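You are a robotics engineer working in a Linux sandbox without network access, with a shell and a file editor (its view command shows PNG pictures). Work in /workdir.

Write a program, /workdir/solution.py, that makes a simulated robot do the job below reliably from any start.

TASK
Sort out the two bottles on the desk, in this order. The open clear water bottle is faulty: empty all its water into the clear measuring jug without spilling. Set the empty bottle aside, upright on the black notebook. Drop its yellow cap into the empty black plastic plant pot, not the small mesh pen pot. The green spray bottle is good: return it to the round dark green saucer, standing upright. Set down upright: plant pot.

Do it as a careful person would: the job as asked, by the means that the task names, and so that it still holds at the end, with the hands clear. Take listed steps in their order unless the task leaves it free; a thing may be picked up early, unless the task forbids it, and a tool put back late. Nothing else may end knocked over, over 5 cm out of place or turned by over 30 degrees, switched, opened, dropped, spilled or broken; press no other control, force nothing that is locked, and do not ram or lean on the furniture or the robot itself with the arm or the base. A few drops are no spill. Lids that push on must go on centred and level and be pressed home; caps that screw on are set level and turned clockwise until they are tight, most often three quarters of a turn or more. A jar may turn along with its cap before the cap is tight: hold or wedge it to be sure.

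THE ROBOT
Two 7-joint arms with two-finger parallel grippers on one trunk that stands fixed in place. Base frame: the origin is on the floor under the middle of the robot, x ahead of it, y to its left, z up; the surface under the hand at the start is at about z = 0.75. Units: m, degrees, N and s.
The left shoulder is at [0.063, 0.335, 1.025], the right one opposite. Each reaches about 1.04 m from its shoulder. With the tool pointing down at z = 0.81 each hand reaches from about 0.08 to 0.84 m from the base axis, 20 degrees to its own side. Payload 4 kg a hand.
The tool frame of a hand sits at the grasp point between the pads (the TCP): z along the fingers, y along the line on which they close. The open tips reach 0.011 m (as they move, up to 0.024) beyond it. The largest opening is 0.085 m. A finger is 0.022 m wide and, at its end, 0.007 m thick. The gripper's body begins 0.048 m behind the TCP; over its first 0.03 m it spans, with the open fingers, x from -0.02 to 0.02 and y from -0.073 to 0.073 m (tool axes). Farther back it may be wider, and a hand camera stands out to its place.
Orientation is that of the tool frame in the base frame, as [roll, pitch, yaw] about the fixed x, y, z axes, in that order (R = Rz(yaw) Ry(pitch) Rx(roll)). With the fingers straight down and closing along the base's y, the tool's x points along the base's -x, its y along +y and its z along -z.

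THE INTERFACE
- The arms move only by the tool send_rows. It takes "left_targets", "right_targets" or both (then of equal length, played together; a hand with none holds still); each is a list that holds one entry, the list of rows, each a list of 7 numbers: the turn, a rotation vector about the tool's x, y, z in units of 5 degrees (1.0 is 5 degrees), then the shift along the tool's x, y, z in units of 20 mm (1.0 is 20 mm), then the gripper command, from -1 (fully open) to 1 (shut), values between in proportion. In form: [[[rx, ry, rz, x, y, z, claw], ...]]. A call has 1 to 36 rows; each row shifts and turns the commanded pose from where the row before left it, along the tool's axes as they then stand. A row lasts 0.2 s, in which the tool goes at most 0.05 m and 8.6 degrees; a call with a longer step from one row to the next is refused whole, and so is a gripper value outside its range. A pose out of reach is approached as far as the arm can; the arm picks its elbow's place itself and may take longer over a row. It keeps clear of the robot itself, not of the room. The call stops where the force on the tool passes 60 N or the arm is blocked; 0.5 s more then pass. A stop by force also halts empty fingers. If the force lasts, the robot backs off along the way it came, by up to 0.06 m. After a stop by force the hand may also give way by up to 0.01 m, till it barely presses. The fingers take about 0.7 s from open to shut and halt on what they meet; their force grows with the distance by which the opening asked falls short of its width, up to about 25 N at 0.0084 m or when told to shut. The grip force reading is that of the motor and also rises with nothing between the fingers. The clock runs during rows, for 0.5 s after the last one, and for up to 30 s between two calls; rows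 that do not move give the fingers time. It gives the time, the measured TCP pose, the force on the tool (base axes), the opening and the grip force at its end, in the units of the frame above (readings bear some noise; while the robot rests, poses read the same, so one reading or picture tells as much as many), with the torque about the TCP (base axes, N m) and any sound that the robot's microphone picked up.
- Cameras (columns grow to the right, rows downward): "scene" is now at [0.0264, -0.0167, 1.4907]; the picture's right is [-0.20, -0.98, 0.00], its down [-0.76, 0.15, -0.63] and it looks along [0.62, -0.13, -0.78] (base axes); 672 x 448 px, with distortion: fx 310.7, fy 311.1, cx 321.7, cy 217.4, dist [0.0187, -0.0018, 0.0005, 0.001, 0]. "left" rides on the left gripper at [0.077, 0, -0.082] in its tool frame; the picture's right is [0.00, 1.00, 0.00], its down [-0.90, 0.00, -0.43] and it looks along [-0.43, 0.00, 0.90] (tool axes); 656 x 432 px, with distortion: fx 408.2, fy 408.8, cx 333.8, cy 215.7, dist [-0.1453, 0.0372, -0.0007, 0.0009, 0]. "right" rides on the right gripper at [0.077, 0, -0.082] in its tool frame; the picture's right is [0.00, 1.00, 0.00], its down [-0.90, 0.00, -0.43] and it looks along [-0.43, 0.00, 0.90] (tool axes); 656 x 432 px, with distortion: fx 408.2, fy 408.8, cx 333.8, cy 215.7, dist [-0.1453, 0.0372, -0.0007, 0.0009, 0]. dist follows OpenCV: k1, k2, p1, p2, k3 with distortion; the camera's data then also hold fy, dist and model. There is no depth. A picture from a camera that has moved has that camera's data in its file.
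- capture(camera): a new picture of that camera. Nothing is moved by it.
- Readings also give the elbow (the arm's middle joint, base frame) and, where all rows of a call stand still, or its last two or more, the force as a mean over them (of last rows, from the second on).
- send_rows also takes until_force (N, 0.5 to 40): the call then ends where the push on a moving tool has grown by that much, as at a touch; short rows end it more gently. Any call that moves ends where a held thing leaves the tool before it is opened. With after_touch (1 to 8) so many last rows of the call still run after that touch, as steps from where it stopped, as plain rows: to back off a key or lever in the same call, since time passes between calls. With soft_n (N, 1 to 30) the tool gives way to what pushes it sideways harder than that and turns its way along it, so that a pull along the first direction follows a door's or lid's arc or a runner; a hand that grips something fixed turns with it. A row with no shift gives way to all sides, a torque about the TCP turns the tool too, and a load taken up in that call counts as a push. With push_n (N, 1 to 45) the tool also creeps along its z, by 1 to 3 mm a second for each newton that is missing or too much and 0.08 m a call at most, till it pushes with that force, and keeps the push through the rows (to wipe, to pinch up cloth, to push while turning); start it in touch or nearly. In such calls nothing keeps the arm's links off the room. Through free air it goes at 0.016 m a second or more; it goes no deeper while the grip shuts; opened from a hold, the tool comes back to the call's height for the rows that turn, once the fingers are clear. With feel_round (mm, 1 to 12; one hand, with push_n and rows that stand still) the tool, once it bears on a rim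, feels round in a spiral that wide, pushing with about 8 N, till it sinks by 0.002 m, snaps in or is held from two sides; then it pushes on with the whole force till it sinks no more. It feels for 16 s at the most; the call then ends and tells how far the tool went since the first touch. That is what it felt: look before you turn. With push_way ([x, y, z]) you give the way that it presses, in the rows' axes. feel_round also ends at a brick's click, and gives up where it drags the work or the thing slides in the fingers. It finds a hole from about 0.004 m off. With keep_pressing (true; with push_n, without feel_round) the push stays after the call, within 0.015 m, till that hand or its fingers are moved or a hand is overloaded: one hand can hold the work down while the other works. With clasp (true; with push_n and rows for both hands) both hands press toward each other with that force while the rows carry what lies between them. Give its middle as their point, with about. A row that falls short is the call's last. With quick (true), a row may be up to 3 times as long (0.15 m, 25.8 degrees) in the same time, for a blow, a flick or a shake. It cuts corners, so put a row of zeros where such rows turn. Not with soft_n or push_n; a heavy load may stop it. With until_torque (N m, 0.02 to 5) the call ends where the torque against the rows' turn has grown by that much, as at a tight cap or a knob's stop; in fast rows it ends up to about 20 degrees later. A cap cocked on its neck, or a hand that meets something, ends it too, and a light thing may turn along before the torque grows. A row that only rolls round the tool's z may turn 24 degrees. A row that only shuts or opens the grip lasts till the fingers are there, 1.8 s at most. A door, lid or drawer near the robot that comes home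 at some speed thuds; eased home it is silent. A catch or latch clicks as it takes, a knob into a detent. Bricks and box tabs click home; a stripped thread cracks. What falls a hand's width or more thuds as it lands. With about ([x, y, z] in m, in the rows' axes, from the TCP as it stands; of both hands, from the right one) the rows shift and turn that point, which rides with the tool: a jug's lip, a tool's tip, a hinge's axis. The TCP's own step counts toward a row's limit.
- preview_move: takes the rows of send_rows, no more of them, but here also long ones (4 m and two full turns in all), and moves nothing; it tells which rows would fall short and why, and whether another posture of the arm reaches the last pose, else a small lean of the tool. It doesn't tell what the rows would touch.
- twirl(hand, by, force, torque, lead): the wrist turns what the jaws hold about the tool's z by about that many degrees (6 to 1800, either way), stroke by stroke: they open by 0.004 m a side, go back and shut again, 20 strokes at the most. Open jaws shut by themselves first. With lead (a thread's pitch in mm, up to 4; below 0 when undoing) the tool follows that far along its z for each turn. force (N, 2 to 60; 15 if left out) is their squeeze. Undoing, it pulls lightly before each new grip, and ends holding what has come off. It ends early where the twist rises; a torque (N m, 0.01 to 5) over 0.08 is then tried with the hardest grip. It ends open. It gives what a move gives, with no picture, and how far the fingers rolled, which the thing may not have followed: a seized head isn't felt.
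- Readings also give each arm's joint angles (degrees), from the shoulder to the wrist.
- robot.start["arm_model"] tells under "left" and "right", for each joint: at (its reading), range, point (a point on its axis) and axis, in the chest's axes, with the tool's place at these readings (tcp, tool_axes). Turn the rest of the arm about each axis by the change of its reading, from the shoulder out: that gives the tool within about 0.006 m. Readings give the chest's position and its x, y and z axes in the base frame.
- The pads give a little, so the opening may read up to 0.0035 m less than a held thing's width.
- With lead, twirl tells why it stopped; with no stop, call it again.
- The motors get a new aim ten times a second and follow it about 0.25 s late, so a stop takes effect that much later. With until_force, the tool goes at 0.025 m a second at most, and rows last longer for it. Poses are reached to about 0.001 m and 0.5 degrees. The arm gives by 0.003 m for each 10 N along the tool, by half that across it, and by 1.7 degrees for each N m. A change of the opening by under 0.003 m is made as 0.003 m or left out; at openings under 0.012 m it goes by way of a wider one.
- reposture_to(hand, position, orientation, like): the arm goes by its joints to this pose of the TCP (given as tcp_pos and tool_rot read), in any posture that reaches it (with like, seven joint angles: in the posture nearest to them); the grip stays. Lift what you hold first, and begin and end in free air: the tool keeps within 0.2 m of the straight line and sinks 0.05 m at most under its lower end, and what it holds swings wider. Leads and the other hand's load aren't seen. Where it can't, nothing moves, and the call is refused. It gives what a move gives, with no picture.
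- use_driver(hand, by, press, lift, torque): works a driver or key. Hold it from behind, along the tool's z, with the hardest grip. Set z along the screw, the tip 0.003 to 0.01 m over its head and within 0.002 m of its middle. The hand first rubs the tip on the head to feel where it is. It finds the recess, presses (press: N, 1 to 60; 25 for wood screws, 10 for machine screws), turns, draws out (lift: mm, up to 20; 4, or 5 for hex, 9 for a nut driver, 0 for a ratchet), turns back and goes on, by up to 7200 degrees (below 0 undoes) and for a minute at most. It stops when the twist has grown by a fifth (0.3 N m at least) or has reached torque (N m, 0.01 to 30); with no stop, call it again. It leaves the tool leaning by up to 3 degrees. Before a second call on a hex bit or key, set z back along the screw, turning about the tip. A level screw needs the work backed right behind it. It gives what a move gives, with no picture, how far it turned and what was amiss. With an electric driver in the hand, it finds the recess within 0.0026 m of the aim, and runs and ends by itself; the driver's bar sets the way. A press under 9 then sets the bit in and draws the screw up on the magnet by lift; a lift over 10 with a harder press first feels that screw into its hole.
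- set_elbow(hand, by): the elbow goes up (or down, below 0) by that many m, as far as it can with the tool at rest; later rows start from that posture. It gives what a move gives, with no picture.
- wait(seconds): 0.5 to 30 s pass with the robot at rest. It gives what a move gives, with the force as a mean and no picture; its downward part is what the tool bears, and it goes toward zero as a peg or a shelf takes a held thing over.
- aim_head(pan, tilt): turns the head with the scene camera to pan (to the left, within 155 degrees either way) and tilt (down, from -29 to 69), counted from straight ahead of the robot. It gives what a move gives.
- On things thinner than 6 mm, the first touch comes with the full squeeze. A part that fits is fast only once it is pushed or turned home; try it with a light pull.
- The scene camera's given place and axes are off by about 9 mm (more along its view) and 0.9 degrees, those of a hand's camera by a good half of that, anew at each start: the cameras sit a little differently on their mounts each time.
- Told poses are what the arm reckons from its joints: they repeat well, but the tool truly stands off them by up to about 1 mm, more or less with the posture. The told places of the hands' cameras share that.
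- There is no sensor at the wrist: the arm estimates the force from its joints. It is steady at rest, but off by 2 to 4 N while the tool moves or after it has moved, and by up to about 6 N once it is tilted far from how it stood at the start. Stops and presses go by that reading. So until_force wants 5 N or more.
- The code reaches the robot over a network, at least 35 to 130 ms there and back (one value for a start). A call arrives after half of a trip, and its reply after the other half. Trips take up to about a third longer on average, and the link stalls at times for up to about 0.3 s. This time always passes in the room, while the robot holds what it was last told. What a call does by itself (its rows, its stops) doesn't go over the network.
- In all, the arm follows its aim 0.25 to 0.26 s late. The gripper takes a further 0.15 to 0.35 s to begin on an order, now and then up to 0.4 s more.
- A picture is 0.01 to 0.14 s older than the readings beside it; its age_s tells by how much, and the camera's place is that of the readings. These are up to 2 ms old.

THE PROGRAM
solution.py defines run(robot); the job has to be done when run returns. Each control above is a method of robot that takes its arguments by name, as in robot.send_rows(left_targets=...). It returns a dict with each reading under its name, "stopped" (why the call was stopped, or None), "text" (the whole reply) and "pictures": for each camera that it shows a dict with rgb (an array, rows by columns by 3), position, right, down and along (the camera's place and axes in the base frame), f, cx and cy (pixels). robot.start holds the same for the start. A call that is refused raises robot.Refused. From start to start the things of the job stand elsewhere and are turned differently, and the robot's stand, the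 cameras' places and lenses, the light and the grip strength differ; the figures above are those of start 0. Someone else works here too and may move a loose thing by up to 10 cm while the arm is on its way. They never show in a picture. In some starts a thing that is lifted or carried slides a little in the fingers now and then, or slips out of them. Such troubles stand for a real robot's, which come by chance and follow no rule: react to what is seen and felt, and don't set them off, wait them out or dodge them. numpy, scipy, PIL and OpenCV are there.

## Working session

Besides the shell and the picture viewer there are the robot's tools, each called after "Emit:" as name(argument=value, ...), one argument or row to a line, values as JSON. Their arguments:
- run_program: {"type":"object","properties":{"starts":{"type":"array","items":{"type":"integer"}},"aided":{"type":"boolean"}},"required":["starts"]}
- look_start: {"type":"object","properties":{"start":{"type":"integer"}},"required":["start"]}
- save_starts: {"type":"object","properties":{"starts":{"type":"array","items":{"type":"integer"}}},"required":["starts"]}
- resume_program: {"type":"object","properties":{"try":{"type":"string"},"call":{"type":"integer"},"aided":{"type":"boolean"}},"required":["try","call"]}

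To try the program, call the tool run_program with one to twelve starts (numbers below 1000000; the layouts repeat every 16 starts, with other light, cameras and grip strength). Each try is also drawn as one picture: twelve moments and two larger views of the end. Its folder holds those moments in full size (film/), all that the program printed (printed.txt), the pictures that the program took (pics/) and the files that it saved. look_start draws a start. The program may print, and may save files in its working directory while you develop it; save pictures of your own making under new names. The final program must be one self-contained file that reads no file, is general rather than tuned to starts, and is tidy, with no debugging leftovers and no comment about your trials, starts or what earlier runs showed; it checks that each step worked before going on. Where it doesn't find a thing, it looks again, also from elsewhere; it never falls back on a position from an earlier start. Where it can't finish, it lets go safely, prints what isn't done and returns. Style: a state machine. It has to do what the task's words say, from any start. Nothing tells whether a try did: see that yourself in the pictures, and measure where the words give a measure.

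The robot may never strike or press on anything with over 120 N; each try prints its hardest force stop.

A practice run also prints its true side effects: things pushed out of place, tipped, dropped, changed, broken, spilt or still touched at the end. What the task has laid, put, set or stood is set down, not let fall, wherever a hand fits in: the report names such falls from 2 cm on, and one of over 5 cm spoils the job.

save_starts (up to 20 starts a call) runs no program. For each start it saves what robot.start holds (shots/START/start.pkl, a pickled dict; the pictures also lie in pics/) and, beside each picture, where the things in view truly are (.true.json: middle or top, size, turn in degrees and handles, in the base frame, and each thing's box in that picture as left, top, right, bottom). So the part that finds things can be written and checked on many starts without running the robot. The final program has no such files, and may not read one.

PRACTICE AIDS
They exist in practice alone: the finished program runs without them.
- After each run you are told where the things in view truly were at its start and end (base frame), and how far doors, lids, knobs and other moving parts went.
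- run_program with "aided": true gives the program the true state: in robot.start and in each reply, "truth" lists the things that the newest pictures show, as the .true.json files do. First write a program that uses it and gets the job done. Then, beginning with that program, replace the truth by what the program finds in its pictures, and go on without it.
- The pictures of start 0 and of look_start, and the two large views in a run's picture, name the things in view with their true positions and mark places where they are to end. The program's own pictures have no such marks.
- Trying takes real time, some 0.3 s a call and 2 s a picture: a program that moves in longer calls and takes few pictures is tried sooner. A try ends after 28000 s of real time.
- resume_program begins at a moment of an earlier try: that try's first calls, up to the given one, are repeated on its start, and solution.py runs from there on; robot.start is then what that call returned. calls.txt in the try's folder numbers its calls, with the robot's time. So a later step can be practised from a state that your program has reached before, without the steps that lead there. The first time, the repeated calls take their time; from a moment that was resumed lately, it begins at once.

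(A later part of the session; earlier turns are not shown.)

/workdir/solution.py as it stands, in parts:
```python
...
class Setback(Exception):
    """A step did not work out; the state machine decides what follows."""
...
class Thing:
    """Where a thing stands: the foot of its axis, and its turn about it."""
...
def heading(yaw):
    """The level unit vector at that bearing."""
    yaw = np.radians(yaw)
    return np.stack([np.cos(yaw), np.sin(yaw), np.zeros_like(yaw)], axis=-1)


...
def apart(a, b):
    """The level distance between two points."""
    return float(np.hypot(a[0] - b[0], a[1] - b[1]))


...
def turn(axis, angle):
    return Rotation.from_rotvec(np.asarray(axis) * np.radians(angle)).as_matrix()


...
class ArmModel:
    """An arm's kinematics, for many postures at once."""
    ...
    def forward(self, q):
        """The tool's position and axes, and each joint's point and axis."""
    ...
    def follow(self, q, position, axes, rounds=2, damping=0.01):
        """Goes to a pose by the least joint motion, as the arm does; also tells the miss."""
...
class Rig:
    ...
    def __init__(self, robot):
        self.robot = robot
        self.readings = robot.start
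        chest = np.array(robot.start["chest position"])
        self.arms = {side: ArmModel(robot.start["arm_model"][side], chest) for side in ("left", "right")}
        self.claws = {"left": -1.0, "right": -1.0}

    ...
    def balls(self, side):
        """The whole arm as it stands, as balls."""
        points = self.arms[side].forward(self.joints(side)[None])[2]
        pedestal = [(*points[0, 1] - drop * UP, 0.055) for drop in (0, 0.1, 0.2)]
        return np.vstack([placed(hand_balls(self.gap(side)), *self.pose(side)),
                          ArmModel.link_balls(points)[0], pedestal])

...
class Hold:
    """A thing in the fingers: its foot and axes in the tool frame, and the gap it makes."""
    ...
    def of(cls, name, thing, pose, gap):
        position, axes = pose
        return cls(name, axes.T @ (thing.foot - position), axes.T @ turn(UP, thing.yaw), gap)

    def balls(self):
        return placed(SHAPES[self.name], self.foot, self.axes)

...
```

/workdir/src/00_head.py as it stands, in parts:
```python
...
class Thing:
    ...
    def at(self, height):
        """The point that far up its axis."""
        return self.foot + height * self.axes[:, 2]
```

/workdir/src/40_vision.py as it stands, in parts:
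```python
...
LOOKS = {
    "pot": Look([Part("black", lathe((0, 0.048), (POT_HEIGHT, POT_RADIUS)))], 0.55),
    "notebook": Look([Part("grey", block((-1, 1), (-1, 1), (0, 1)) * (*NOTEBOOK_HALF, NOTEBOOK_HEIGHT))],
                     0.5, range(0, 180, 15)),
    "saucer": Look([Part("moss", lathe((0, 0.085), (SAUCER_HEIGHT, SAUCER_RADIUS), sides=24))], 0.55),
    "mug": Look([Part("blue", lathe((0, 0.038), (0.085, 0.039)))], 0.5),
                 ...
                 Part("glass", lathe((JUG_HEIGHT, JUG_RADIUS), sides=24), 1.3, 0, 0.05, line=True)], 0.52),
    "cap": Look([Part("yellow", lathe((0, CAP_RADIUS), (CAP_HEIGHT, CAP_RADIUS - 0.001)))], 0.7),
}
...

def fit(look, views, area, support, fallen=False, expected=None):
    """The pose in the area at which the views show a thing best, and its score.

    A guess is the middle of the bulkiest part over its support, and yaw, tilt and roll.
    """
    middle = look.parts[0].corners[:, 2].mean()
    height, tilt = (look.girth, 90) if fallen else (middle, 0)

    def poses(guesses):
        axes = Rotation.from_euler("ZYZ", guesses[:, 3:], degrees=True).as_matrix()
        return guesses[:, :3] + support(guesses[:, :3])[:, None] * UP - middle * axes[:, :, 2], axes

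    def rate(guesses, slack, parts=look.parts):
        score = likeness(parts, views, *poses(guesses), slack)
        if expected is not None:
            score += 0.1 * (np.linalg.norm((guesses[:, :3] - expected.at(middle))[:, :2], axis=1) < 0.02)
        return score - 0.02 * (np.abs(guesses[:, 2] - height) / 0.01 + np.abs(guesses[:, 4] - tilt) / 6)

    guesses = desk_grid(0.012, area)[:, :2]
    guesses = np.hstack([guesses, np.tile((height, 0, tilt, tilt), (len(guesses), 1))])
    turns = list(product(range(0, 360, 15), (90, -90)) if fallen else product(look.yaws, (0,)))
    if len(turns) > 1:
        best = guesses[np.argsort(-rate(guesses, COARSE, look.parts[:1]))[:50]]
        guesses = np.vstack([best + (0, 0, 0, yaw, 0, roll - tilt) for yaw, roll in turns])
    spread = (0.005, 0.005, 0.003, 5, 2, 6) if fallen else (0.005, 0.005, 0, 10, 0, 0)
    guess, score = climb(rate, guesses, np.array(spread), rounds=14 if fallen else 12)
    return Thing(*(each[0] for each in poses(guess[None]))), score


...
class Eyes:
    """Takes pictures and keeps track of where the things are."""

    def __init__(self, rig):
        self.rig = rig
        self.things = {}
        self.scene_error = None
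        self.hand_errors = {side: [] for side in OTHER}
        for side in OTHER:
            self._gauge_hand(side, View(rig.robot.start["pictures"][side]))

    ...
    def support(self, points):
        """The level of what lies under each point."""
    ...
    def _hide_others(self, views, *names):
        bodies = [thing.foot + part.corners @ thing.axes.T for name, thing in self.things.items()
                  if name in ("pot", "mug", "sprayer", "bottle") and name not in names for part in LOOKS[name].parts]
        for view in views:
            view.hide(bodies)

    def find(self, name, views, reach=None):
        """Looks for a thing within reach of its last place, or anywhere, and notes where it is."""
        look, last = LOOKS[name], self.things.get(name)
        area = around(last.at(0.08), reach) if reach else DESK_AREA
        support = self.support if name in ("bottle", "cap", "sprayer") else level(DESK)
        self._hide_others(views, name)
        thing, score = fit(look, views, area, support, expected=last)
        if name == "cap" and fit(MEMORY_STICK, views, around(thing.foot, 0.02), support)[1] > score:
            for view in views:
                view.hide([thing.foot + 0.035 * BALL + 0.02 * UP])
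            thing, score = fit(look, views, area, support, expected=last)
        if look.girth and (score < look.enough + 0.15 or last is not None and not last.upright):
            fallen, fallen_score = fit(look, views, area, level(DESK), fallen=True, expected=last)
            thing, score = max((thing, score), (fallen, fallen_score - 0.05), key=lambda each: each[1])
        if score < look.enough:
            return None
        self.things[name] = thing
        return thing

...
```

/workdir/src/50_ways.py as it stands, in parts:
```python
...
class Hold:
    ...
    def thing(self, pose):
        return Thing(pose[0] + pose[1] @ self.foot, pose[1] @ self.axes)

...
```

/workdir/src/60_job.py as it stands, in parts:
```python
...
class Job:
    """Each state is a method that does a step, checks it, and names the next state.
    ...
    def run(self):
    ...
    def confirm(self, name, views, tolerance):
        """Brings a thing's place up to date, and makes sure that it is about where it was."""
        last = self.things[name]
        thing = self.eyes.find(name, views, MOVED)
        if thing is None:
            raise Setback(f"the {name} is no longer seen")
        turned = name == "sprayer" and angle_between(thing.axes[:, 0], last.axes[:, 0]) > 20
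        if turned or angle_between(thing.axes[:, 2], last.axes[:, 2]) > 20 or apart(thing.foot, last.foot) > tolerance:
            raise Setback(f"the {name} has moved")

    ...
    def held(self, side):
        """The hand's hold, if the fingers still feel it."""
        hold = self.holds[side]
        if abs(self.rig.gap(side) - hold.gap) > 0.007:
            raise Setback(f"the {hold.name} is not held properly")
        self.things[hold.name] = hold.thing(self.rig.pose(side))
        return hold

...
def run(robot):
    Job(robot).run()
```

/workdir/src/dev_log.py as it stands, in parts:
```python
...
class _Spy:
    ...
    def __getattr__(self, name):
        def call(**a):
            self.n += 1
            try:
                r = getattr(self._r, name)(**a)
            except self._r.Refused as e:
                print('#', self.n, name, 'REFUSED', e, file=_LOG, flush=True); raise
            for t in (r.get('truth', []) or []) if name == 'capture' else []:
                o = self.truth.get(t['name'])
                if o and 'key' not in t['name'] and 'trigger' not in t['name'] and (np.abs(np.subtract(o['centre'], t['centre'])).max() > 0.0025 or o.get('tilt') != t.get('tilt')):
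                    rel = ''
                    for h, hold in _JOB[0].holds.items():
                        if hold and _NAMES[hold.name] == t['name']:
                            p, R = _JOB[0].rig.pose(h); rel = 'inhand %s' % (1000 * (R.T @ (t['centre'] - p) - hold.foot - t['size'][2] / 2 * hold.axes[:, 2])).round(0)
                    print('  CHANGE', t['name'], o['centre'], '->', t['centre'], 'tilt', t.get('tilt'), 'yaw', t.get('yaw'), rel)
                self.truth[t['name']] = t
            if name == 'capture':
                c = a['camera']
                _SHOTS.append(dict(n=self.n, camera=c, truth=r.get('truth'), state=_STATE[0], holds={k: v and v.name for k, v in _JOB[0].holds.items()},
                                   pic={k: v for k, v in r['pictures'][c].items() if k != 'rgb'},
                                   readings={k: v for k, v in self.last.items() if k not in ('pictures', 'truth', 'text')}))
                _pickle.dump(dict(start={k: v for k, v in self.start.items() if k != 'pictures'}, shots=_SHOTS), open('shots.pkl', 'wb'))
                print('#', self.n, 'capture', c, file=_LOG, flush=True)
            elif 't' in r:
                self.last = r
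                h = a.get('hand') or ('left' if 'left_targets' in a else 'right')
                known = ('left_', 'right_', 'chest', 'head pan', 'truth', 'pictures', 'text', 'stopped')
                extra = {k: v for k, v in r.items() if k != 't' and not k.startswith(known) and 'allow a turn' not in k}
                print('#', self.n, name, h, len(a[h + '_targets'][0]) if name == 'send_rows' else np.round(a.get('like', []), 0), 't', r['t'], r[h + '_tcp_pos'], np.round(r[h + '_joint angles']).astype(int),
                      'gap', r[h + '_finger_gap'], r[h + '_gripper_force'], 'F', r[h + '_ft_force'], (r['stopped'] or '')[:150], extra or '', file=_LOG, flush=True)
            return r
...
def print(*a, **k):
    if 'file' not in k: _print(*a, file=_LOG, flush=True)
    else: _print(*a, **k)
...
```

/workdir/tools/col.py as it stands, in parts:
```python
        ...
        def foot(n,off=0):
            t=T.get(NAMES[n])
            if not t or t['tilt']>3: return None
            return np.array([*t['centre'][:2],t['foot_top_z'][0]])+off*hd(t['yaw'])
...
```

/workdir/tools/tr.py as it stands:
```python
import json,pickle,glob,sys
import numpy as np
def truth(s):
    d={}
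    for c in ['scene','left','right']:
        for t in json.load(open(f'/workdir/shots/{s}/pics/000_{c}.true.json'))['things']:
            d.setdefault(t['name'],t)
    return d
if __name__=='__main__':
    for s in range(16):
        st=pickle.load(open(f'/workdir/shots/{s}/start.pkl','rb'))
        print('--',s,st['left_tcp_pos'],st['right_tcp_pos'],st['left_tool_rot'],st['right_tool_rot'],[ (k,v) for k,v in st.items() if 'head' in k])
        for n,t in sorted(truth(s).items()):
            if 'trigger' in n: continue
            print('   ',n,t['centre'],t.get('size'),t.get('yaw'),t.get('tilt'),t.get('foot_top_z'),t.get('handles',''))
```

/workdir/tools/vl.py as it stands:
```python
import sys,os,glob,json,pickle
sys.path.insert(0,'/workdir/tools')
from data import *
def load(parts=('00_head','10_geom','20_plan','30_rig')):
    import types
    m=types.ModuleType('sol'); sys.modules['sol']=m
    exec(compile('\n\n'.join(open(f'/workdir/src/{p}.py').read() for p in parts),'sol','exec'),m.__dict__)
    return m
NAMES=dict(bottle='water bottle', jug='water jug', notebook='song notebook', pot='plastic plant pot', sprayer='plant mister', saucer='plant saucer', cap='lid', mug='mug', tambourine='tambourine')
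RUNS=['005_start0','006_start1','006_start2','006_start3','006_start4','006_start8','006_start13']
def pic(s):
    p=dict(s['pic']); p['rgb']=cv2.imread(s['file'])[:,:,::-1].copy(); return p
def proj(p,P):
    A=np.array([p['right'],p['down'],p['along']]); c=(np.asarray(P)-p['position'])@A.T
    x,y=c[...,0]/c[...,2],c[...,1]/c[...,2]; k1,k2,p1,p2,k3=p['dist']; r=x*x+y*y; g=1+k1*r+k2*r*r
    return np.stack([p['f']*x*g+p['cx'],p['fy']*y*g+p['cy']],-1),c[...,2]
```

```bash
cd /workdir && python3 - <<'EOF'
s=open('src/40_vision.py').read()
s=s.replace("CAP_RADIUS - 0.001)))], 0.7),","CAP_RADIUS - 0.001)))], 0.62),")
s=s.replace('''def fit(look, views, area, support, fallen=False, expected=None):
    """The pose in the area at which the views show a thing best, and its score.

''','''def fit(look, views, area, support, fallen=False, leanings=()):
    """The pose in the area at which the views show a thing best, and its score.

    Leanings are poses with what it adds to the score, or takes from it, to be there.
''')
s=s.replace('''        if expected is not None:
            score += 0.1 * (np.linalg.norm((guesses[:, :3] - expected.at(middle))[:, :2], axis=1) < 0.02)
''','''        for thing, bonus in leanings:
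            score += bonus * (np.linalg.norm((guesses[:, :3] - thing.at(middle))[:, :2], axis=1) < 0.02)
''')
s=s.replace("expected=last","leanings=leanings")
s=s.replace('''        self._hide_others(views, name)
        thing, score''','''        leanings = [(last, 0.1)] * (last is not None) + [(thing, -0.15) for thing in self.letdowns[name]]
        self._hide_others(views, name)
        thing, score''')
s=s.replace('''        self.scene_error = None
''','''        self.letdowns = {name: [] for name in LOOKS}      # places where a closer look did not show the thing
        self.scene_error = None
''',1)
open('src/40_vision.py','w').write(s)
s=open('src/60_job.py').read()
s=s.replace('''        if thing is None:
            raise Setback(f"the {name} is no longer seen")''','''        if thing is None:
            self.eyes.letdowns[name].append(last)
            raise Setback(f"the {name} is no longer seen")''')
open('src/60_job.py','w').write(s)
EOF
cat > tools/build.sh <<'EOF'
#!/bin/bash
# build.sh [dev]
cd /workdir
python3 - "$1" <<'PY'
import sys,glob
parts=[open(f).read().strip('\n') for f in sorted(glob.glob('src/[0-9]*.py'))]
if sys.argv[1]=='dev': parts.append(open('src/dev_log.py').read())
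open('solution.py','w').write('\n\n\n'.join(parts)+'\n')
PY
EOF
chmod +x tools/build.sh
cat > tools/fake.py <<'EOF'
"""kinematic stand-in for the robot with true things, to debug planning offline.  fake.py MODE N..."""
import sys,pickle,os,time,glob; sys.path.insert(0,'/workdir/tools')
import numpy as np
from scipy.spatial.transform import Rotation as Rot
from tr import truth
import vl
m=vl.load([os.path.basename(f)[:-3] for f in sorted(glob.glob('/workdir/src/[0-9]*.py'))])
def world(n):
    T=truth(n); W={}
    for k,name in vl.NAMES.items():
        t=T.get(name)
        if t: W[k]=m.Thing(np.array([*t['centre'][:2],.75])+{'jug':-0.0165,'sprayer':0.0095,'mug':-0.019}.get(k,0)*m.heading(t['yaw']),m.turn(m.UP,t['yaw']))
    W.setdefault('cap',m.Thing(np.array([.62,.42,.75])))
    W.setdefault('mug',m.Thing(W['notebook'].foot+[0,-.2,0]))
    return W
RAD=dict(bottle=.04,jug=.09,notebook=.11,pot=.07,sprayer=.05,saucer=.1,cap=.02,mug=.06,tambourine=.105)
class Fake:
    class Refused(Exception): pass
    def __init__(s,n,mode):
        s.rng=np.random.default_rng(n); n%=16
        s.start=pickle.load(open(f'/workdir/shots/{n}/start.pkl','rb')); s.W=world(n); s.mode=mode
        s.st={k:v for k,v in s.start.items() if k!='pictures'}; s.st['stopped']=None
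        s.arm={h:m.ArmModel(s.start['arm_model'][h],np.array(s.start['chest position'])) for h in('left','right')}
        s.q={h:np.radians(s.start[h+'_joint angles']) for h in s.arm}; s.held={}; s.rows=0; s.log=[]; s.claw={h:-1 for h in s.arm}
        if mode=='move':
            for k in ('bottle','jug','notebook','pot','sprayer','saucer','cap'):
                if s.rng.random()<.4:
                    for _ in range(50):
                        f=s.W[k].foot+s.rng.uniform(.05,.1)*m.heading(s.rng.uniform(0,360))
                        if .43+RAD[k]*.7<f[0]<.9-RAD[k]*.5 and all(m.apart(f,t.foot)>RAD[k]+RAD[j] for j,t in s.W.items() if j!=k): s.W[k].foot=f; break
    def pose(s,h):
        p,R,_,_=s.arm[h].forward(s.q[h][None]); return p[0],R[0]
    def out(s,stopped=None):
        for h in s.arm:
            p,R=s.pose(h); s.st[h+'_tcp_pos']=p.round(4).tolist(); s.st[h+'_tool_rot']=Rot.from_matrix(R).as_euler('xyz',degrees=True).tolist(); s.st[h+'_joint angles']=np.degrees(s.q[h]).tolist()
            if h in s.held: s.W[s.held[h].name]=s.held[h].thing((p,R))
        return dict(s.st,stopped=stopped)
    def send_rows(s,left_targets=None,right_targets=None,until_force=None,**k):
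        h='left' if left_targets else 'right'; p,R=s.pose(h)
        for r in (left_targets or right_targets)[0]:
            assert np.linalg.norm(r[3:6])<=2.5 and np.linalg.norm(r[:3])<=1.72,r
            p=p+R@np.array(r[3:6])*0.02; R=R@Rot.from_rotvec(np.array(r[:3])*5,degrees=True).as_matrix()
            s.q[h]=s.arm[h].follow(s.q[h][None],p,R,4)[0][0]; s.st['t']+=0.2
            if r[6]!=s.claw[h]:
                s.claw[h]=r[6]; s.st[h+'_finger_gap']=0.0425*(1-r[6]); s.out()
                was=s.held.pop(h,None)
                if r[6]==1:
                    for k in ('bottle','cap','sprayer'):
                        H=m.Hold.of(k,s.W[k],(p,R),dict(bottle=.0615,cap=.0315,sprayer=.024 if s.W[k].upright else .028)[k])
                        if np.linalg.norm(H.balls()[:,:3],axis=1).min()<.035: s.held[h]=H; s.st[h+'_finger_gap']=H.gap; s.rows=0
            if h in s.held:
                H=s.held[h]; t=H.thing((p,R)); s.rows+=1
                if until_force and t.foot[2]<s.eyes.support(t.foot[None])[0]: return s.out('touch')
                if s.mode==H.name and not until_force and ('pour' in s.job.done or H.name!='bottle'):
                  s.cnt=getattr(s,'cnt',0)+1; s.when=getattr(s,'when',s.rng.integers(3,14))
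                  if s.cnt==s.when:
                    del s.held[h]; s.st[h+'_finger_gap']=0.
                    for _ in range(200):
                        yaw=s.rng.uniform(0,360); f=t.foot+s.rng.normal(size=3)*.05; f[2]=.75+m.LOOKS[H.name].girth
                        T=m.Thing(f,Rot.from_euler('ZYZ',[yaw,90,s.rng.choice([90,-90])],degrees=True).as_matrix() if H.name!='cap' else np.eye(3))
                        if all(.46<T.at(z)[0]<.88 and all(m.apart(T.at(z),o.foot)>.035+RAD[j] for j,o in s.W.items() if j not in (H.name,'saucer','notebook','cap')) for z in (0,.07,.14,.21)): break
                    s.W[H.name]=T; s.log.append('drop %s yaw %d'%(f[:2].round(2),yaw)); return s.out('left the tool')
        return s.out()
    def reposture_to(s,hand,like,**k): s.st['t']+=2.5; s.q[hand]=np.radians(like); return s.out()
    def aim_head(s,**k): return s.out()
    def wait(s,**k): return s.out()
class Eyes(m.Eyes):
    def __init__(s,rig): s.rig=rig; s.things={}; s.letdowns={n:[] for n in m.LOOKS}; rig.robot.eyes=s
    def view(s,c): return None
    def all_views(s): return []
    def find(s,name,views,reach=None):
        W=s.rig.robot.W
        if name not in W or name=='cap' and s.cap_in_pot(0): return None
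        t=W[name]; s.things[name]=m.Thing(t.foot.copy(),t.axes.copy()); return s.things[name]
    def cap_in_pot(s,v): W=s.rig.robot.W; return m.apart(W['cap'].foot,W['pot'].foot)<.04
    def as_held(s,hold,pose,views): return hold
m.Eyes=Eyes
if __name__=='__main__':
    for n in map(int,sys.argv[2:]):
        F=Fake(n,sys.argv[1]); t0=time.time(); job=F.job=m.Job(F); m.print=lambda *a:F.log.append('!!'+' '.join(map(str,a)))
        pt=job.plan_take
        def plan(name):
            p=pt(name); F.log.append('%s %s %.2f'%(name[:3],' '.join(str(w.label).replace(' ','') for w,_ in (p.story[0][0],p.story[0][3])),p.ease[0])); return p
        job.plan_take=plan; job.run()
        print(n,'t%d cpu%d'%(F.st['t'],time.time()-t0),' | '.join(F.log),flush=True)
EOF
(python3 tools/fake.py none 0 1 2 3 4 5 6 7 > /tmp/a.txt 2>&1 &  python3 tools/fake.py none 8 9 10 11 12 13 14 15 > /tmp/b.txt 2>&1; wait); cut -c1-400 /tmp/a.txt /tmp/b.txt
```

```text
0 t140 cpu8 bot (-30,) (-165,180) 0.54 | cap (40,90) 20 0.92 | spr (0,0,70,False) 45 1.00
1 t135 cpu9 bot (-110,) (-165,180) 0.54 | cap (-60,90) -80 1.00 | spr (0,180,70,True) -135 1.00
2 t137 cpu9 bot (-40,) (-75,0) 0.56 | cap (80,90) 40 1.00 | spr (0,180,70,True) -45 1.00
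3 t26 cpu2 !!take_bottle: there is no clear way for the arm | !!take_bottle: there is no clear way for the arm | !!take_bottle: there is no clear way for the arm | !!take_bottle: there is no clear way for the arm | !!take_bottle: there is no clear way for the arm | !!take_bottle: there is no clear way for the arm | !!Not done: empty the water bottle into the jug. | !!Not done: stand the water bott
4 t140 cpu5 bot (20,) (-120,180) 0.31 | cap (-120,90) -160 1.00 | spr (0,180,70,False) 60 1.00
5 t133 cpu9 bot (-110,) (-210,180) 0.54 | cap (-80,90) -120 1.00 | spr (0,0,70,True) -105 1.00
6 t141 cpu8 bot (-60,) (-150,180) 0.54 | cap (-100,90) -140 1.00 | spr (0,0,70,False) 60 1.00
7 t146 cpu4 bot (30,) (-30,180) 0.06 | cap (-20,90) 0 1.00 | spr (0,0,70,False) 15 1.00
8 t142 cpu9 bot (-60,) (-150,180) 0.53 | cap (-160,90) -180 1.00 | spr (-35,0,50,True) -30 1.00
9 t130 cpu9 bot (-60,) (-120,0) 0.56 | cap (-80,90) -100 1.00 | spr (0,180,50,True) -135 1.00
10 t132 cpu5 bot (-60,) (-165,180) 0.45 | cap (-120,78) -160 0.33 | spr (-24,0,50,True) 15 1.00
11 t150 cpu9 bot (-40,) (-90,0) 0.56 | cap (-80,90) -120 1.00 | spr (0,180,50,False) 0 1.00
12 t130 cpu9 bot (-40,) (-135,180) 0.54 | cap (-40,90) -60 1.00 | spr (0,180,50,True) -45 1.00
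13 t23 cpu1 !!take_bottle: there is no clear way for the arm | !!take_bottle: there is no clear way for the arm | !!take_bottle: there is no clear way for the arm | !!take_bottle: there is no clear way for the arm | !!take_bottle: there is no clear way for the arm | !!take_bottle: there is no clear way for the arm | !!Not done: empty the water bottle into the jug. | !!Not done: stand the water bot
14 t148 cpu7 bot (-60,) (-135,180) 0.54 | cap (-20,90) -40 0.87 | spr (0,180,70,False) -30 1.00
15 t138 cpu5 bot (30,) (-105,180) 0.07 | cap (-160,90) 160 1.00 | spr (0,180,50,True) -45 1.00
```

```bash
cd /workdir && ls -la . src tools && wc -l src/*.py && cat src/00_head.py src/10_geom.py src/20_plan.py
```

```text
.:
total 80
drwxr-xr-x 10 agent agent  4096 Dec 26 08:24 .
drwxr-xr-x 22 root  root   4096 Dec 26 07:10 ..
drwxr-xr-x  2 agent agent  4096 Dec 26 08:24 old
drwxr-xr-x  2 agent agent  4096 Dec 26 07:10 pics
drwxr-xr-x 12 agent agent  4096 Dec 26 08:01 runs
drwxr-xr-x 18 agent agent  4096 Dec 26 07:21 shots
-rw-r--r--  1 agent agent 39654 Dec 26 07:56 solution.py
drwxr-xr-x  2 agent agent  4096 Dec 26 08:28 src
drwxr-xr-x  3 agent agent  4096 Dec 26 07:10 start0
drwxr-xr-x  2 agent agent  4096 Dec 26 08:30 tools
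drwxr-xr-x  2 agent agent  4096 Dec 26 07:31 view

src:
total 100
drwxr-xr-x  2 agent agent  4096 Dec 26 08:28 .
drwxr-xr-x 10 agent agent  4096 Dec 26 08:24 ..
-rw-r--r--  1 agent agent  1816 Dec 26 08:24 00_head.py
-rw-r--r--  1 agent agent  2174 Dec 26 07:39 10_geom.py
-rw-r--r--  1 agent agent 11014 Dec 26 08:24 20_plan.py
-rw-r--r--  1 agent agent  4534 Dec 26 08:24 30_rig.py
-rw-r--r--  1 agent agent 22196 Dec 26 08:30 40_vision.py
-rw-r--r--  1 agent agent  9045 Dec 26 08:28 50_ways.py
-rw-r--r--  1 agent agent 17457 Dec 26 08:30 60_job.py
-rw-r--r--  1 agent agent  3864 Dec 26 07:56 dev_log.py
-rw-r--r--  1 agent agent   626 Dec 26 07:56 dev_truth.py

tools:
total 116
drwxr-xr-x  2 agent agent 4096 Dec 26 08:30 .
drwxr-xr-x 10 agent agent 4096 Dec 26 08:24 ..
-rw-r--r--  1 agent agent 1733 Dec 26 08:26 botx.py
-rwxr-xr-x  1 agent agent  285 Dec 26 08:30 build.sh
-rw-r--r--  1 agent agent 1506 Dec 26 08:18 cal.py
-rw-r--r--  1 agent agent 1215 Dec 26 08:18 cal2.py
-rw-r--r--  1 agent agent 1248 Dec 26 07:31 cam.py
-rw-r--r--  1 agent agent 2525 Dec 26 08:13 col.py
-rw-r--r--  1 agent agent 1147 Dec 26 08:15 crop.py
-rw-r--r--  1 agent agent 1341 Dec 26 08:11 data.py
-rw-r--r--  1 agent agent 2164 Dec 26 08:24 ev.py
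-rw-r--r--  1 agent agent 1002 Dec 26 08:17 evj.py
-rw-r--r--  1 agent agent 5602 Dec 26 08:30 fake.py
-rw-r--r--  1 agent agent 2145 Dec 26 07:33 feas.py
-rw-r--r--  1 agent agent  662 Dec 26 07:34 feas2.py
-rw-r--r--  1 agent agent 1096 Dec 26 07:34 feas3.py
-rw-r--r--  1 agent agent 1131 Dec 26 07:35 feas4.py
-rw-r--r--  1 agent agent 3355 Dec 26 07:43 feas5.py
-rw-r--r--  1 agent agent 1227 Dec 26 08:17 geo.py
-rw-r--r--  1 agent agent 1304 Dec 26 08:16 jugx.py
-rw-r--r--  1 agent agent 2317 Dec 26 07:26 kin.py
-rw-r--r--  1 agent agent  645 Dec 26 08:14 maps.py
-rw-r--r--  1 agent agent  925 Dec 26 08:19 over.py
-rw-r--r--  1 agent agent  694 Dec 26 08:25 parts.py
-rw-r--r--  1 agent agent  719 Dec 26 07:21 tr.py
-rw-r--r--  1 agent agent  994 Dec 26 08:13 vl.py
-rw-r--r--  1 agent agent 4837 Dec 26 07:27 xlib.py
   54 src/00_head.py
   63 src/10_geom.py
  220 src/20_plan.py
   92 src/30_rig.py
  398 src/40_vision.py
  192 src/50_ways.py
  387 src/60_job.py
   63 src/dev_log.py
   13 src/dev_truth.py
 1482 total
"""Sorts out the two bottles on the desk.

The left hand empties the water bottle into the jug, stands it on the notebook
and drops its cap into the plant pot; the right hand stands the spray bottle on
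the saucer. Things are found by fitting their shapes to the pictures, and every
move is tried on a model of the arm first. Job is the state machine on top.

Lengths are in metres and angles in degrees; joint vectors are in radians.
A pose is a pair of a position and a matrix whose columns are the axes.
"""
from collections import Counter
from contextlib import suppress
from copy import copy
from dataclasses import dataclass, field, replace
from itertools import product

import cv2
import numpy as np
from scipy.optimize import least_squares
from scipy.spatial.transform import Rotation

UP = np.array([0.0, 0.0, 1.0])
OTHER = {"left": "right", "right": "left"}

DESK = 0.75
DESK_AREA = np.array([[0.38, -0.74], [0.98, 0.66]])
CLUTTER_TOP = DESK + 0.05       # the flat things lying about
PIANO_TOP = DESK + 0.115

BOTTLE_RADIUS, BOTTLE_HEIGHT = 0.032, 0.213
JUG_RADIUS, JUG_HEIGHT = 0.059, 0.145
POT_RADIUS, POT_HEIGHT, POT_FLOOR = 0.065, 0.12, 0.003
CAP_RADIUS, CAP_HEIGHT = 0.016, 0.013
NOTEBOOK_HALF, NOTEBOOK_HEIGHT = np.array([0.076, 0.105]), 0.013
SAUCER_RADIUS, SAUCER_HEIGHT, SAUCER_FLOOR = 0.097, 0.019, 0.005


class Setback(Exception):
    """A step did not work out; the state machine decides what follows."""


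@dataclass
class Thing:
    """Where a thing is: the foot of its upright axis, and its own axes."""
    foot: np.ndarray
    axes: np.ndarray = field(default_factory=lambda: np.eye(3))

    @property
    def upright(self):
        return self.axes[2, 2] > 0.9

    def at(self, height):
        """The point that far up its axis."""
        return self.foot + height * self.axes[:, 2]
# ---------------------------------------------------------------- geometry

def heading(yaw):
    """The level unit vector at that bearing."""
    yaw = np.radians(yaw)
    return np.stack([np.cos(yaw), np.sin(yaw), np.zeros_like(yaw)], axis=-1)


def bearing(vector):
    return float(np.degrees(np.arctan2(vector[1], vector[0])))


def apart(a, b):
    """The level distance between two points."""
    return float(np.hypot(a[0] - b[0], a[1] - b[1]))


def angle_between(a, b):
    cosine = a @ b / (np.linalg.norm(a) * np.linalg.norm(b))
    return float(np.degrees(np.arccos(np.clip(cosine, -1, 1))))


def turn(axis, angle):
    return Rotation.from_rotvec(np.asarray(axis) * np.radians(angle)).as_matrix()


def tool_axes(yaw, dip, flipped=False):
    """Fingers along a bearing, dipping below the level, with level jaws.

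    The hand's camera is underneath, or on top if flipped.
    """
    z = np.cos(np.radians(dip)) * heading(yaw) - np.sin(np.radians(dip)) * UP
    y = heading(yaw + (-90 if flipped else 90))
    return np.column_stack([np.cross(y, z), y, z])


def between(start, end, step, turn_step):
    """Evenly spaced poses after start up to end; both may be stacks of poses."""
    (p0, r0), (p1, r1) = start, end
    twist = Rotation.from_matrix(np.swapaxes(r0, -1, -2) @ r1).as_rotvec()
    count = max(np.linalg.norm(p1 - p0, axis=-1).max() / step,
                np.degrees(np.linalg.norm(twist, axis=-1).max()) / turn_step)
    count = max(1, int(np.ceil(count)))
    return [(p0 + (p1 - p0) * share, r0 @ Rotation.from_rotvec(twist * share).as_matrix())
            for share in np.arange(1, count + 1) / count]


def raised(pose, height):
    return pose[0] + height * UP, pose[1]


def backed(pose, distance):
    """The pose drawn back along the fingers."""
    return pose[0] - distance * pose[1][:, 2], pose[1]


def placed(balls, position, axes):
    """Balls (x, y, z, radius) of a frame, in the base frame; takes stacks of poses."""
    centres = position[..., None, :] + balls[:, :3] @ np.swapaxes(axes, -1, -2)
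    radii = np.broadcast_to(balls[:, 3:], centres.shape[:-1] + (1,))
    return np.concatenate([centres, radii], axis=-1)


# ---------------------------------------------------------------- planning

CAMERA_PLACE = np.array([0.077, 0.0, -0.082])
CAMERA_LEAN = 25.5
FULL_GAP = 0.085


def fingertip(gap):
    """How far the tips reach beyond the TCP at that opening."""
    return 0.024 - 0.013 * (gap / FULL_GAP) ** 2


def hand_balls(gap):
    """The gripper with its camera as balls in the tool frame."""
    balls = [(0.081, 0, -0.097, 0.021), (0.063, 0, -0.153, 0.02), (-0.043, 0, -0.1, 0.023)]
    balls += [(0, 0, -depth, 0.042) for depth in (0.12, 0.16, 0.2, 0.24)]
    for side in (-1, 1):
        balls += [(0, side * (gap / 2 + 0.004), 0.004, 0.011),
                  (0, side * (gap / 2 + 0.012), -0.028, 0.02),
                  (0, side * (0.04 + gap / 6), -0.07, 0.021),
                  (0, side * 0.018, -0.072, 0.024),
                  (0.063, side * 0.03, -0.153, 0.02)]
    return np.array(balls, float)


class ArmModel:
    """An arm's kinematics, for many postures at once."""

    COMFORT = np.radians([15, 12, 15, 5, 15, 10, 15])   # wanted slack to each joint's ends

    def __init__(self, model, chest):
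        self.zero = np.radians(model["at"])
        self.low, self.high = np.radians(model["range"]).T
        self.low[3] = np.radians(8)     # a straight elbow is singular
        self.axes = np.array(model["axis"], float)
        self.axes /= np.linalg.norm(self.axes, axis=1, keepdims=True)
        self.skew = np.cross(np.eye(3), self.axes[:, None])
        points = np.vstack([model["point"], model["tcp"]]) + chest
        self.base, self.links = points[0], np.diff(points, axis=0)
        self.tool = Rotation.from_matrix(np.transpose(model["tool_axes"])).as_matrix()

    def forward(self, q):
        """The tool's position and axes, and each joint's point and axis."""
        angle = (q - self.zero)[..., None, None]
        turns = np.eye(3) + np.sin(angle) * self.skew + (1 - np.cos(angle)) * (self.skew @ self.skew)
        points, axes = np.empty(q.shape + (3,)), np.empty(q.shape + (3,))
        at, frame = self.base, np.eye(3)
        for joint in range(7):
            frame = frame @ turns[:, joint]
            points[:, joint], axes[:, joint] = at, frame @ self.axes[joint]
            at = at + frame @ self.links[joint]
        return at, frame @ self.tool, points, axes

    def follow(self, q, position, axes, rounds=2, damping=0.01):
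        """Goes to a pose by the least joint motion, as the arm does; also tells the miss."""
        for _ in range(rounds):
            at, frame, points, joint_axes = self.forward(q)
            twist = Rotation.from_matrix(axes @ np.swapaxes(frame, 1, 2)).as_rotvec()
            error = np.hstack([position - at, twist])
            columns = np.concatenate([np.cross(joint_axes, at[:, None] - points), joint_axes], axis=2)
            normal = np.swapaxes(columns, 1, 2) @ columns + damping ** 2 * np.eye(6)
            change = (columns @ np.linalg.solve(normal, error[..., None]))[..., 0]
            change /= np.maximum(1, np.abs(change).max(axis=1, keepdims=True) / 0.5)
            q = np.clip(q + change, self.low, self.high)
        return q, np.linalg.norm(error, axis=1)

    def postures(self, poses, near, seeds):
        """Assorted postures that reach the poses, each with the number of its pose."""
        which = np.repeat(np.arange(len(poses)), seeds)
        q = np.random.default_rng(0).uniform(0.85 * self.low, 0.85 * self.high, (len(which), 7))
        q[::3] = near + 0.4 * (q[::3] - near)
        q[::seeds] = near
        position, axes = (np.array(part)[which] for part in zip(*poses))
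        q, miss = self.follow(q, position, axes, rounds=30, damping=0.03)
        return q[miss < 0.001], which[miss < 0.001]

    def slack(self, q):
        """How far the tightest joint is from its end, 1 being comfortable."""
        return (np.minimum(q - self.low, self.high - q) / self.COMFORT).min(axis=1)

    @staticmethod
    def link_balls(points):
        """Upper arm, forearm and wrist as balls."""
        shoulder, elbow, wrist = points[:, 1:2], points[:, 3:4], points[:, 5:6]
        share = np.linspace(0.25, 1, 4)[:, None]
        centres = np.concatenate([shoulder + share * (elbow - shoulder), elbow + share * (wrist - elbow)], axis=1)
        return np.concatenate([centres, np.full(centres.shape[:2] + (1,), 0.055)], axis=2)


@dataclass
class Space:
    """What a moving arm has to keep clear of, and the shape of its hand."""
    columns: np.ndarray         # upright cylinders: x, y, radius, top
    others: np.ndarray          # balls of the robot's other arm
    hand: np.ndarray            # balls in the tool frame
    load: np.ndarray            # balls of the held thing in the tool frame
    floor: float = CLUTTER_TOP
    wanted: float = 0.025       # the clearance that counts as comfortable

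    BOUNDS = np.array([[-0.3, -0.9], [1.0, 0.9]])
    TRUNK = np.array([[0.0, 0.0, 0.08, 1.6]])

    @staticmethod
    def _from_columns(balls, columns):
        offset = balls[:, :, None, :2] - columns[:, :2]
        across = np.hypot(offset[..., 0], offset[..., 1]) - columns[:, 2]
        above = balls[:, :, None, 2] - columns[:, 3]
        distance = np.where((across > 0) & (above > 0), np.hypot(across, above), np.maximum(across, above))
        return (distance - balls[:, :, None, 3]).min(axis=(1, 2), initial=1.0)

    def room(self, position, axes, points):
        """The least clearance of each posture, 1 being comfortable."""
        hand, links = placed(self.hand, position, axes), ArmModel.link_balls(points)
        near = np.concatenate([hand, placed(self.load, position, axes)], axis=1)
        close = np.minimum(self._from_columns(near, self.columns),
                           (hand[..., 2] - hand[..., 3]).min(axis=1) - self.floor + self.wanted / 2)
        coarse = np.concatenate([links, near[:, ::3]], axis=1)
        gaps = np.linalg.norm(coarse[:, :, None, :3] - self.others[:, :3], axis=3)
        wide = np.min([(gaps - coarse[:, :, None, 3] - self.others[:, 3]).min(axis=(1, 2)) - 0.02,
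                       self._from_columns(links, self.columns),
                       self._from_columns(coarse, self.TRUNK),
                       links[..., 2].min(axis=1) - 0.055 - CLUTTER_TOP,
                       (coarse[..., :2] - self.BOUNDS[0]).min(axis=(1, 2)),
                       (self.BOUNDS[1] - coarse[..., :2]).min(axis=(1, 2))], axis=0)
        return np.minimum(close / self.wanted, wide / 0.06)

    def lift_needed(self, pose, margin):
        """How far the pose has to rise to pass above everything, floor included."""
        balls = placed(np.vstack([self.hand, self.load]), *pose)
        reach = balls[:, 3:] + margin
        across = np.linalg.norm(balls[:, None, :2] - self.columns[:, :2], axis=2) - self.columns[:, 2]
        rise = self.columns[:, 3] + np.sqrt(np.maximum(reach ** 2 - np.maximum(across, 0) ** 2, 0))
        over = np.where(across < reach, rise, -np.inf).max(axis=1, initial=-np.inf)
        return float((np.maximum(over, self.floor + balls[:, 3]) - balls[:, 2]).max())


@dataclass
class Way:
    """One way to do a stage: the poses to pass, and how unwelcome it is."""
    poses: list
    cost: float = 0.0
    label: object = None

    def same(self, other):
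        return self.label == other.label


class Search:
    """Beam search through stages of ways, played on the arm's model."""

    WIDTH = 48

    def __init__(self, arm, q):
        self.arm = arm
        self.q = q[None]
        self.ease = np.ones(1)      # the least slack or clearance met so far
        self.cost = np.zeros(1)
        self.story = [[]]           # (way, posture at its end) for each stage

    def swing(self, ways, space, seeds=40):
        """A stage in which the joints go straight to any posture at a way's only pose."""
        start = self.q[0]
        q, which = self.arm.postures([way.poses[0] for way in ways], start, seeds)
        ease = self.arm.slack(q)
        if len(q):
            for share in np.linspace(0, 1, 13)[1:]:
                ease = np.minimum(ease, space.room(*self.arm.forward(start + share * (q - start))[:3]))
        travel = np.abs(q - start).max(axis=1, initial=0)
        return self._keep(ways, np.zeros(len(q), int), which, q, ease, 0.06 * travel, 12 * self.WIDTH)

    def glide(self, ways, space, onward=None):
        """A stage of straight tool moves; onward(last way, way) says which may follow which."""
        pairs = [(parent, number) for parent, story in enumerate(self.story) for number, way in enumerate(ways)
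                 if onward is None or onward(story[-1][0], way)]
        parents, which = np.array(pairs, int).reshape(-1, 2).T
        q, ease, travel = self.q[parents], np.ones(len(pairs)), np.zeros(len(pairs))
        pose = self.arm.forward(q)[:2]
        for key in zip(*(way.poses for way in ways)) if pairs else ():
            end = tuple(np.array(part)[which] for part in zip(*key))
            for position, axes in between(pose, end, 0.04, 10):
                moved, _ = self.arm.follow(q, position, axes)
                at, frame, points, _ = self.arm.forward(moved)
                jump = np.abs(moved - q).max(axis=1)
                astray = np.linalg.norm(at - position, axis=1) + 0.1 * np.abs(frame - axes).max(axis=(1, 2))
                ease = np.min([ease, self.arm.slack(moved), space.room(at, frame, points),
                               2 - astray / 0.002, 3 - jump / 0.25], axis=0)
                q, travel = moved, travel + jump
            pose = end
        return self._keep(ways, parents, which, q, ease, 0.02 * travel, self.WIDTH)

    def _keep(self, ways, parents, which, q, ease, cost, width):
        ease = np.minimum(ease, self.ease[parents])
        cost = cost + self.cost[parents] + np.array([way.cost for way in ways])[which]
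        order = np.argsort(cost - ease)
        order = order[ease[order] > 0.05]
        _, first = np.unique(np.c_[which[order], np.round(q[order] / 0.35)], axis=0, return_index=True)
        order = order[np.sort(first)[:width]]
        if not len(order):
            raise Setback("there is no clear way for the arm")
        self.story = [self.story[parents[i]] + [(ways[which[i]], q[i])] for i in order]
        self.q, self.ease, self.cost = q[order], ease[order], cost[order]
        return self

    def split(self, kind):
        """One search for each kind of first way, the most promising first."""
        kinds = [kind(story[0][0]) for story in self.story]
        for chosen in dict.fromkeys(kinds):
            part, rows = copy(self), [row for row, each in enumerate(kinds) if each == chosen]
            part.story = [self.story[row] for row in rows]
            part.q, part.ease, part.cost = self.q[rows], self.ease[rows], self.cost[rows]
            yield part

    @property
    def merit(self):
        return self.ease[0] - self.cost[0]

    @property
    def first(self):
        """The best story's first way, and the posture at its end."""
        return self.story[0][0]
```

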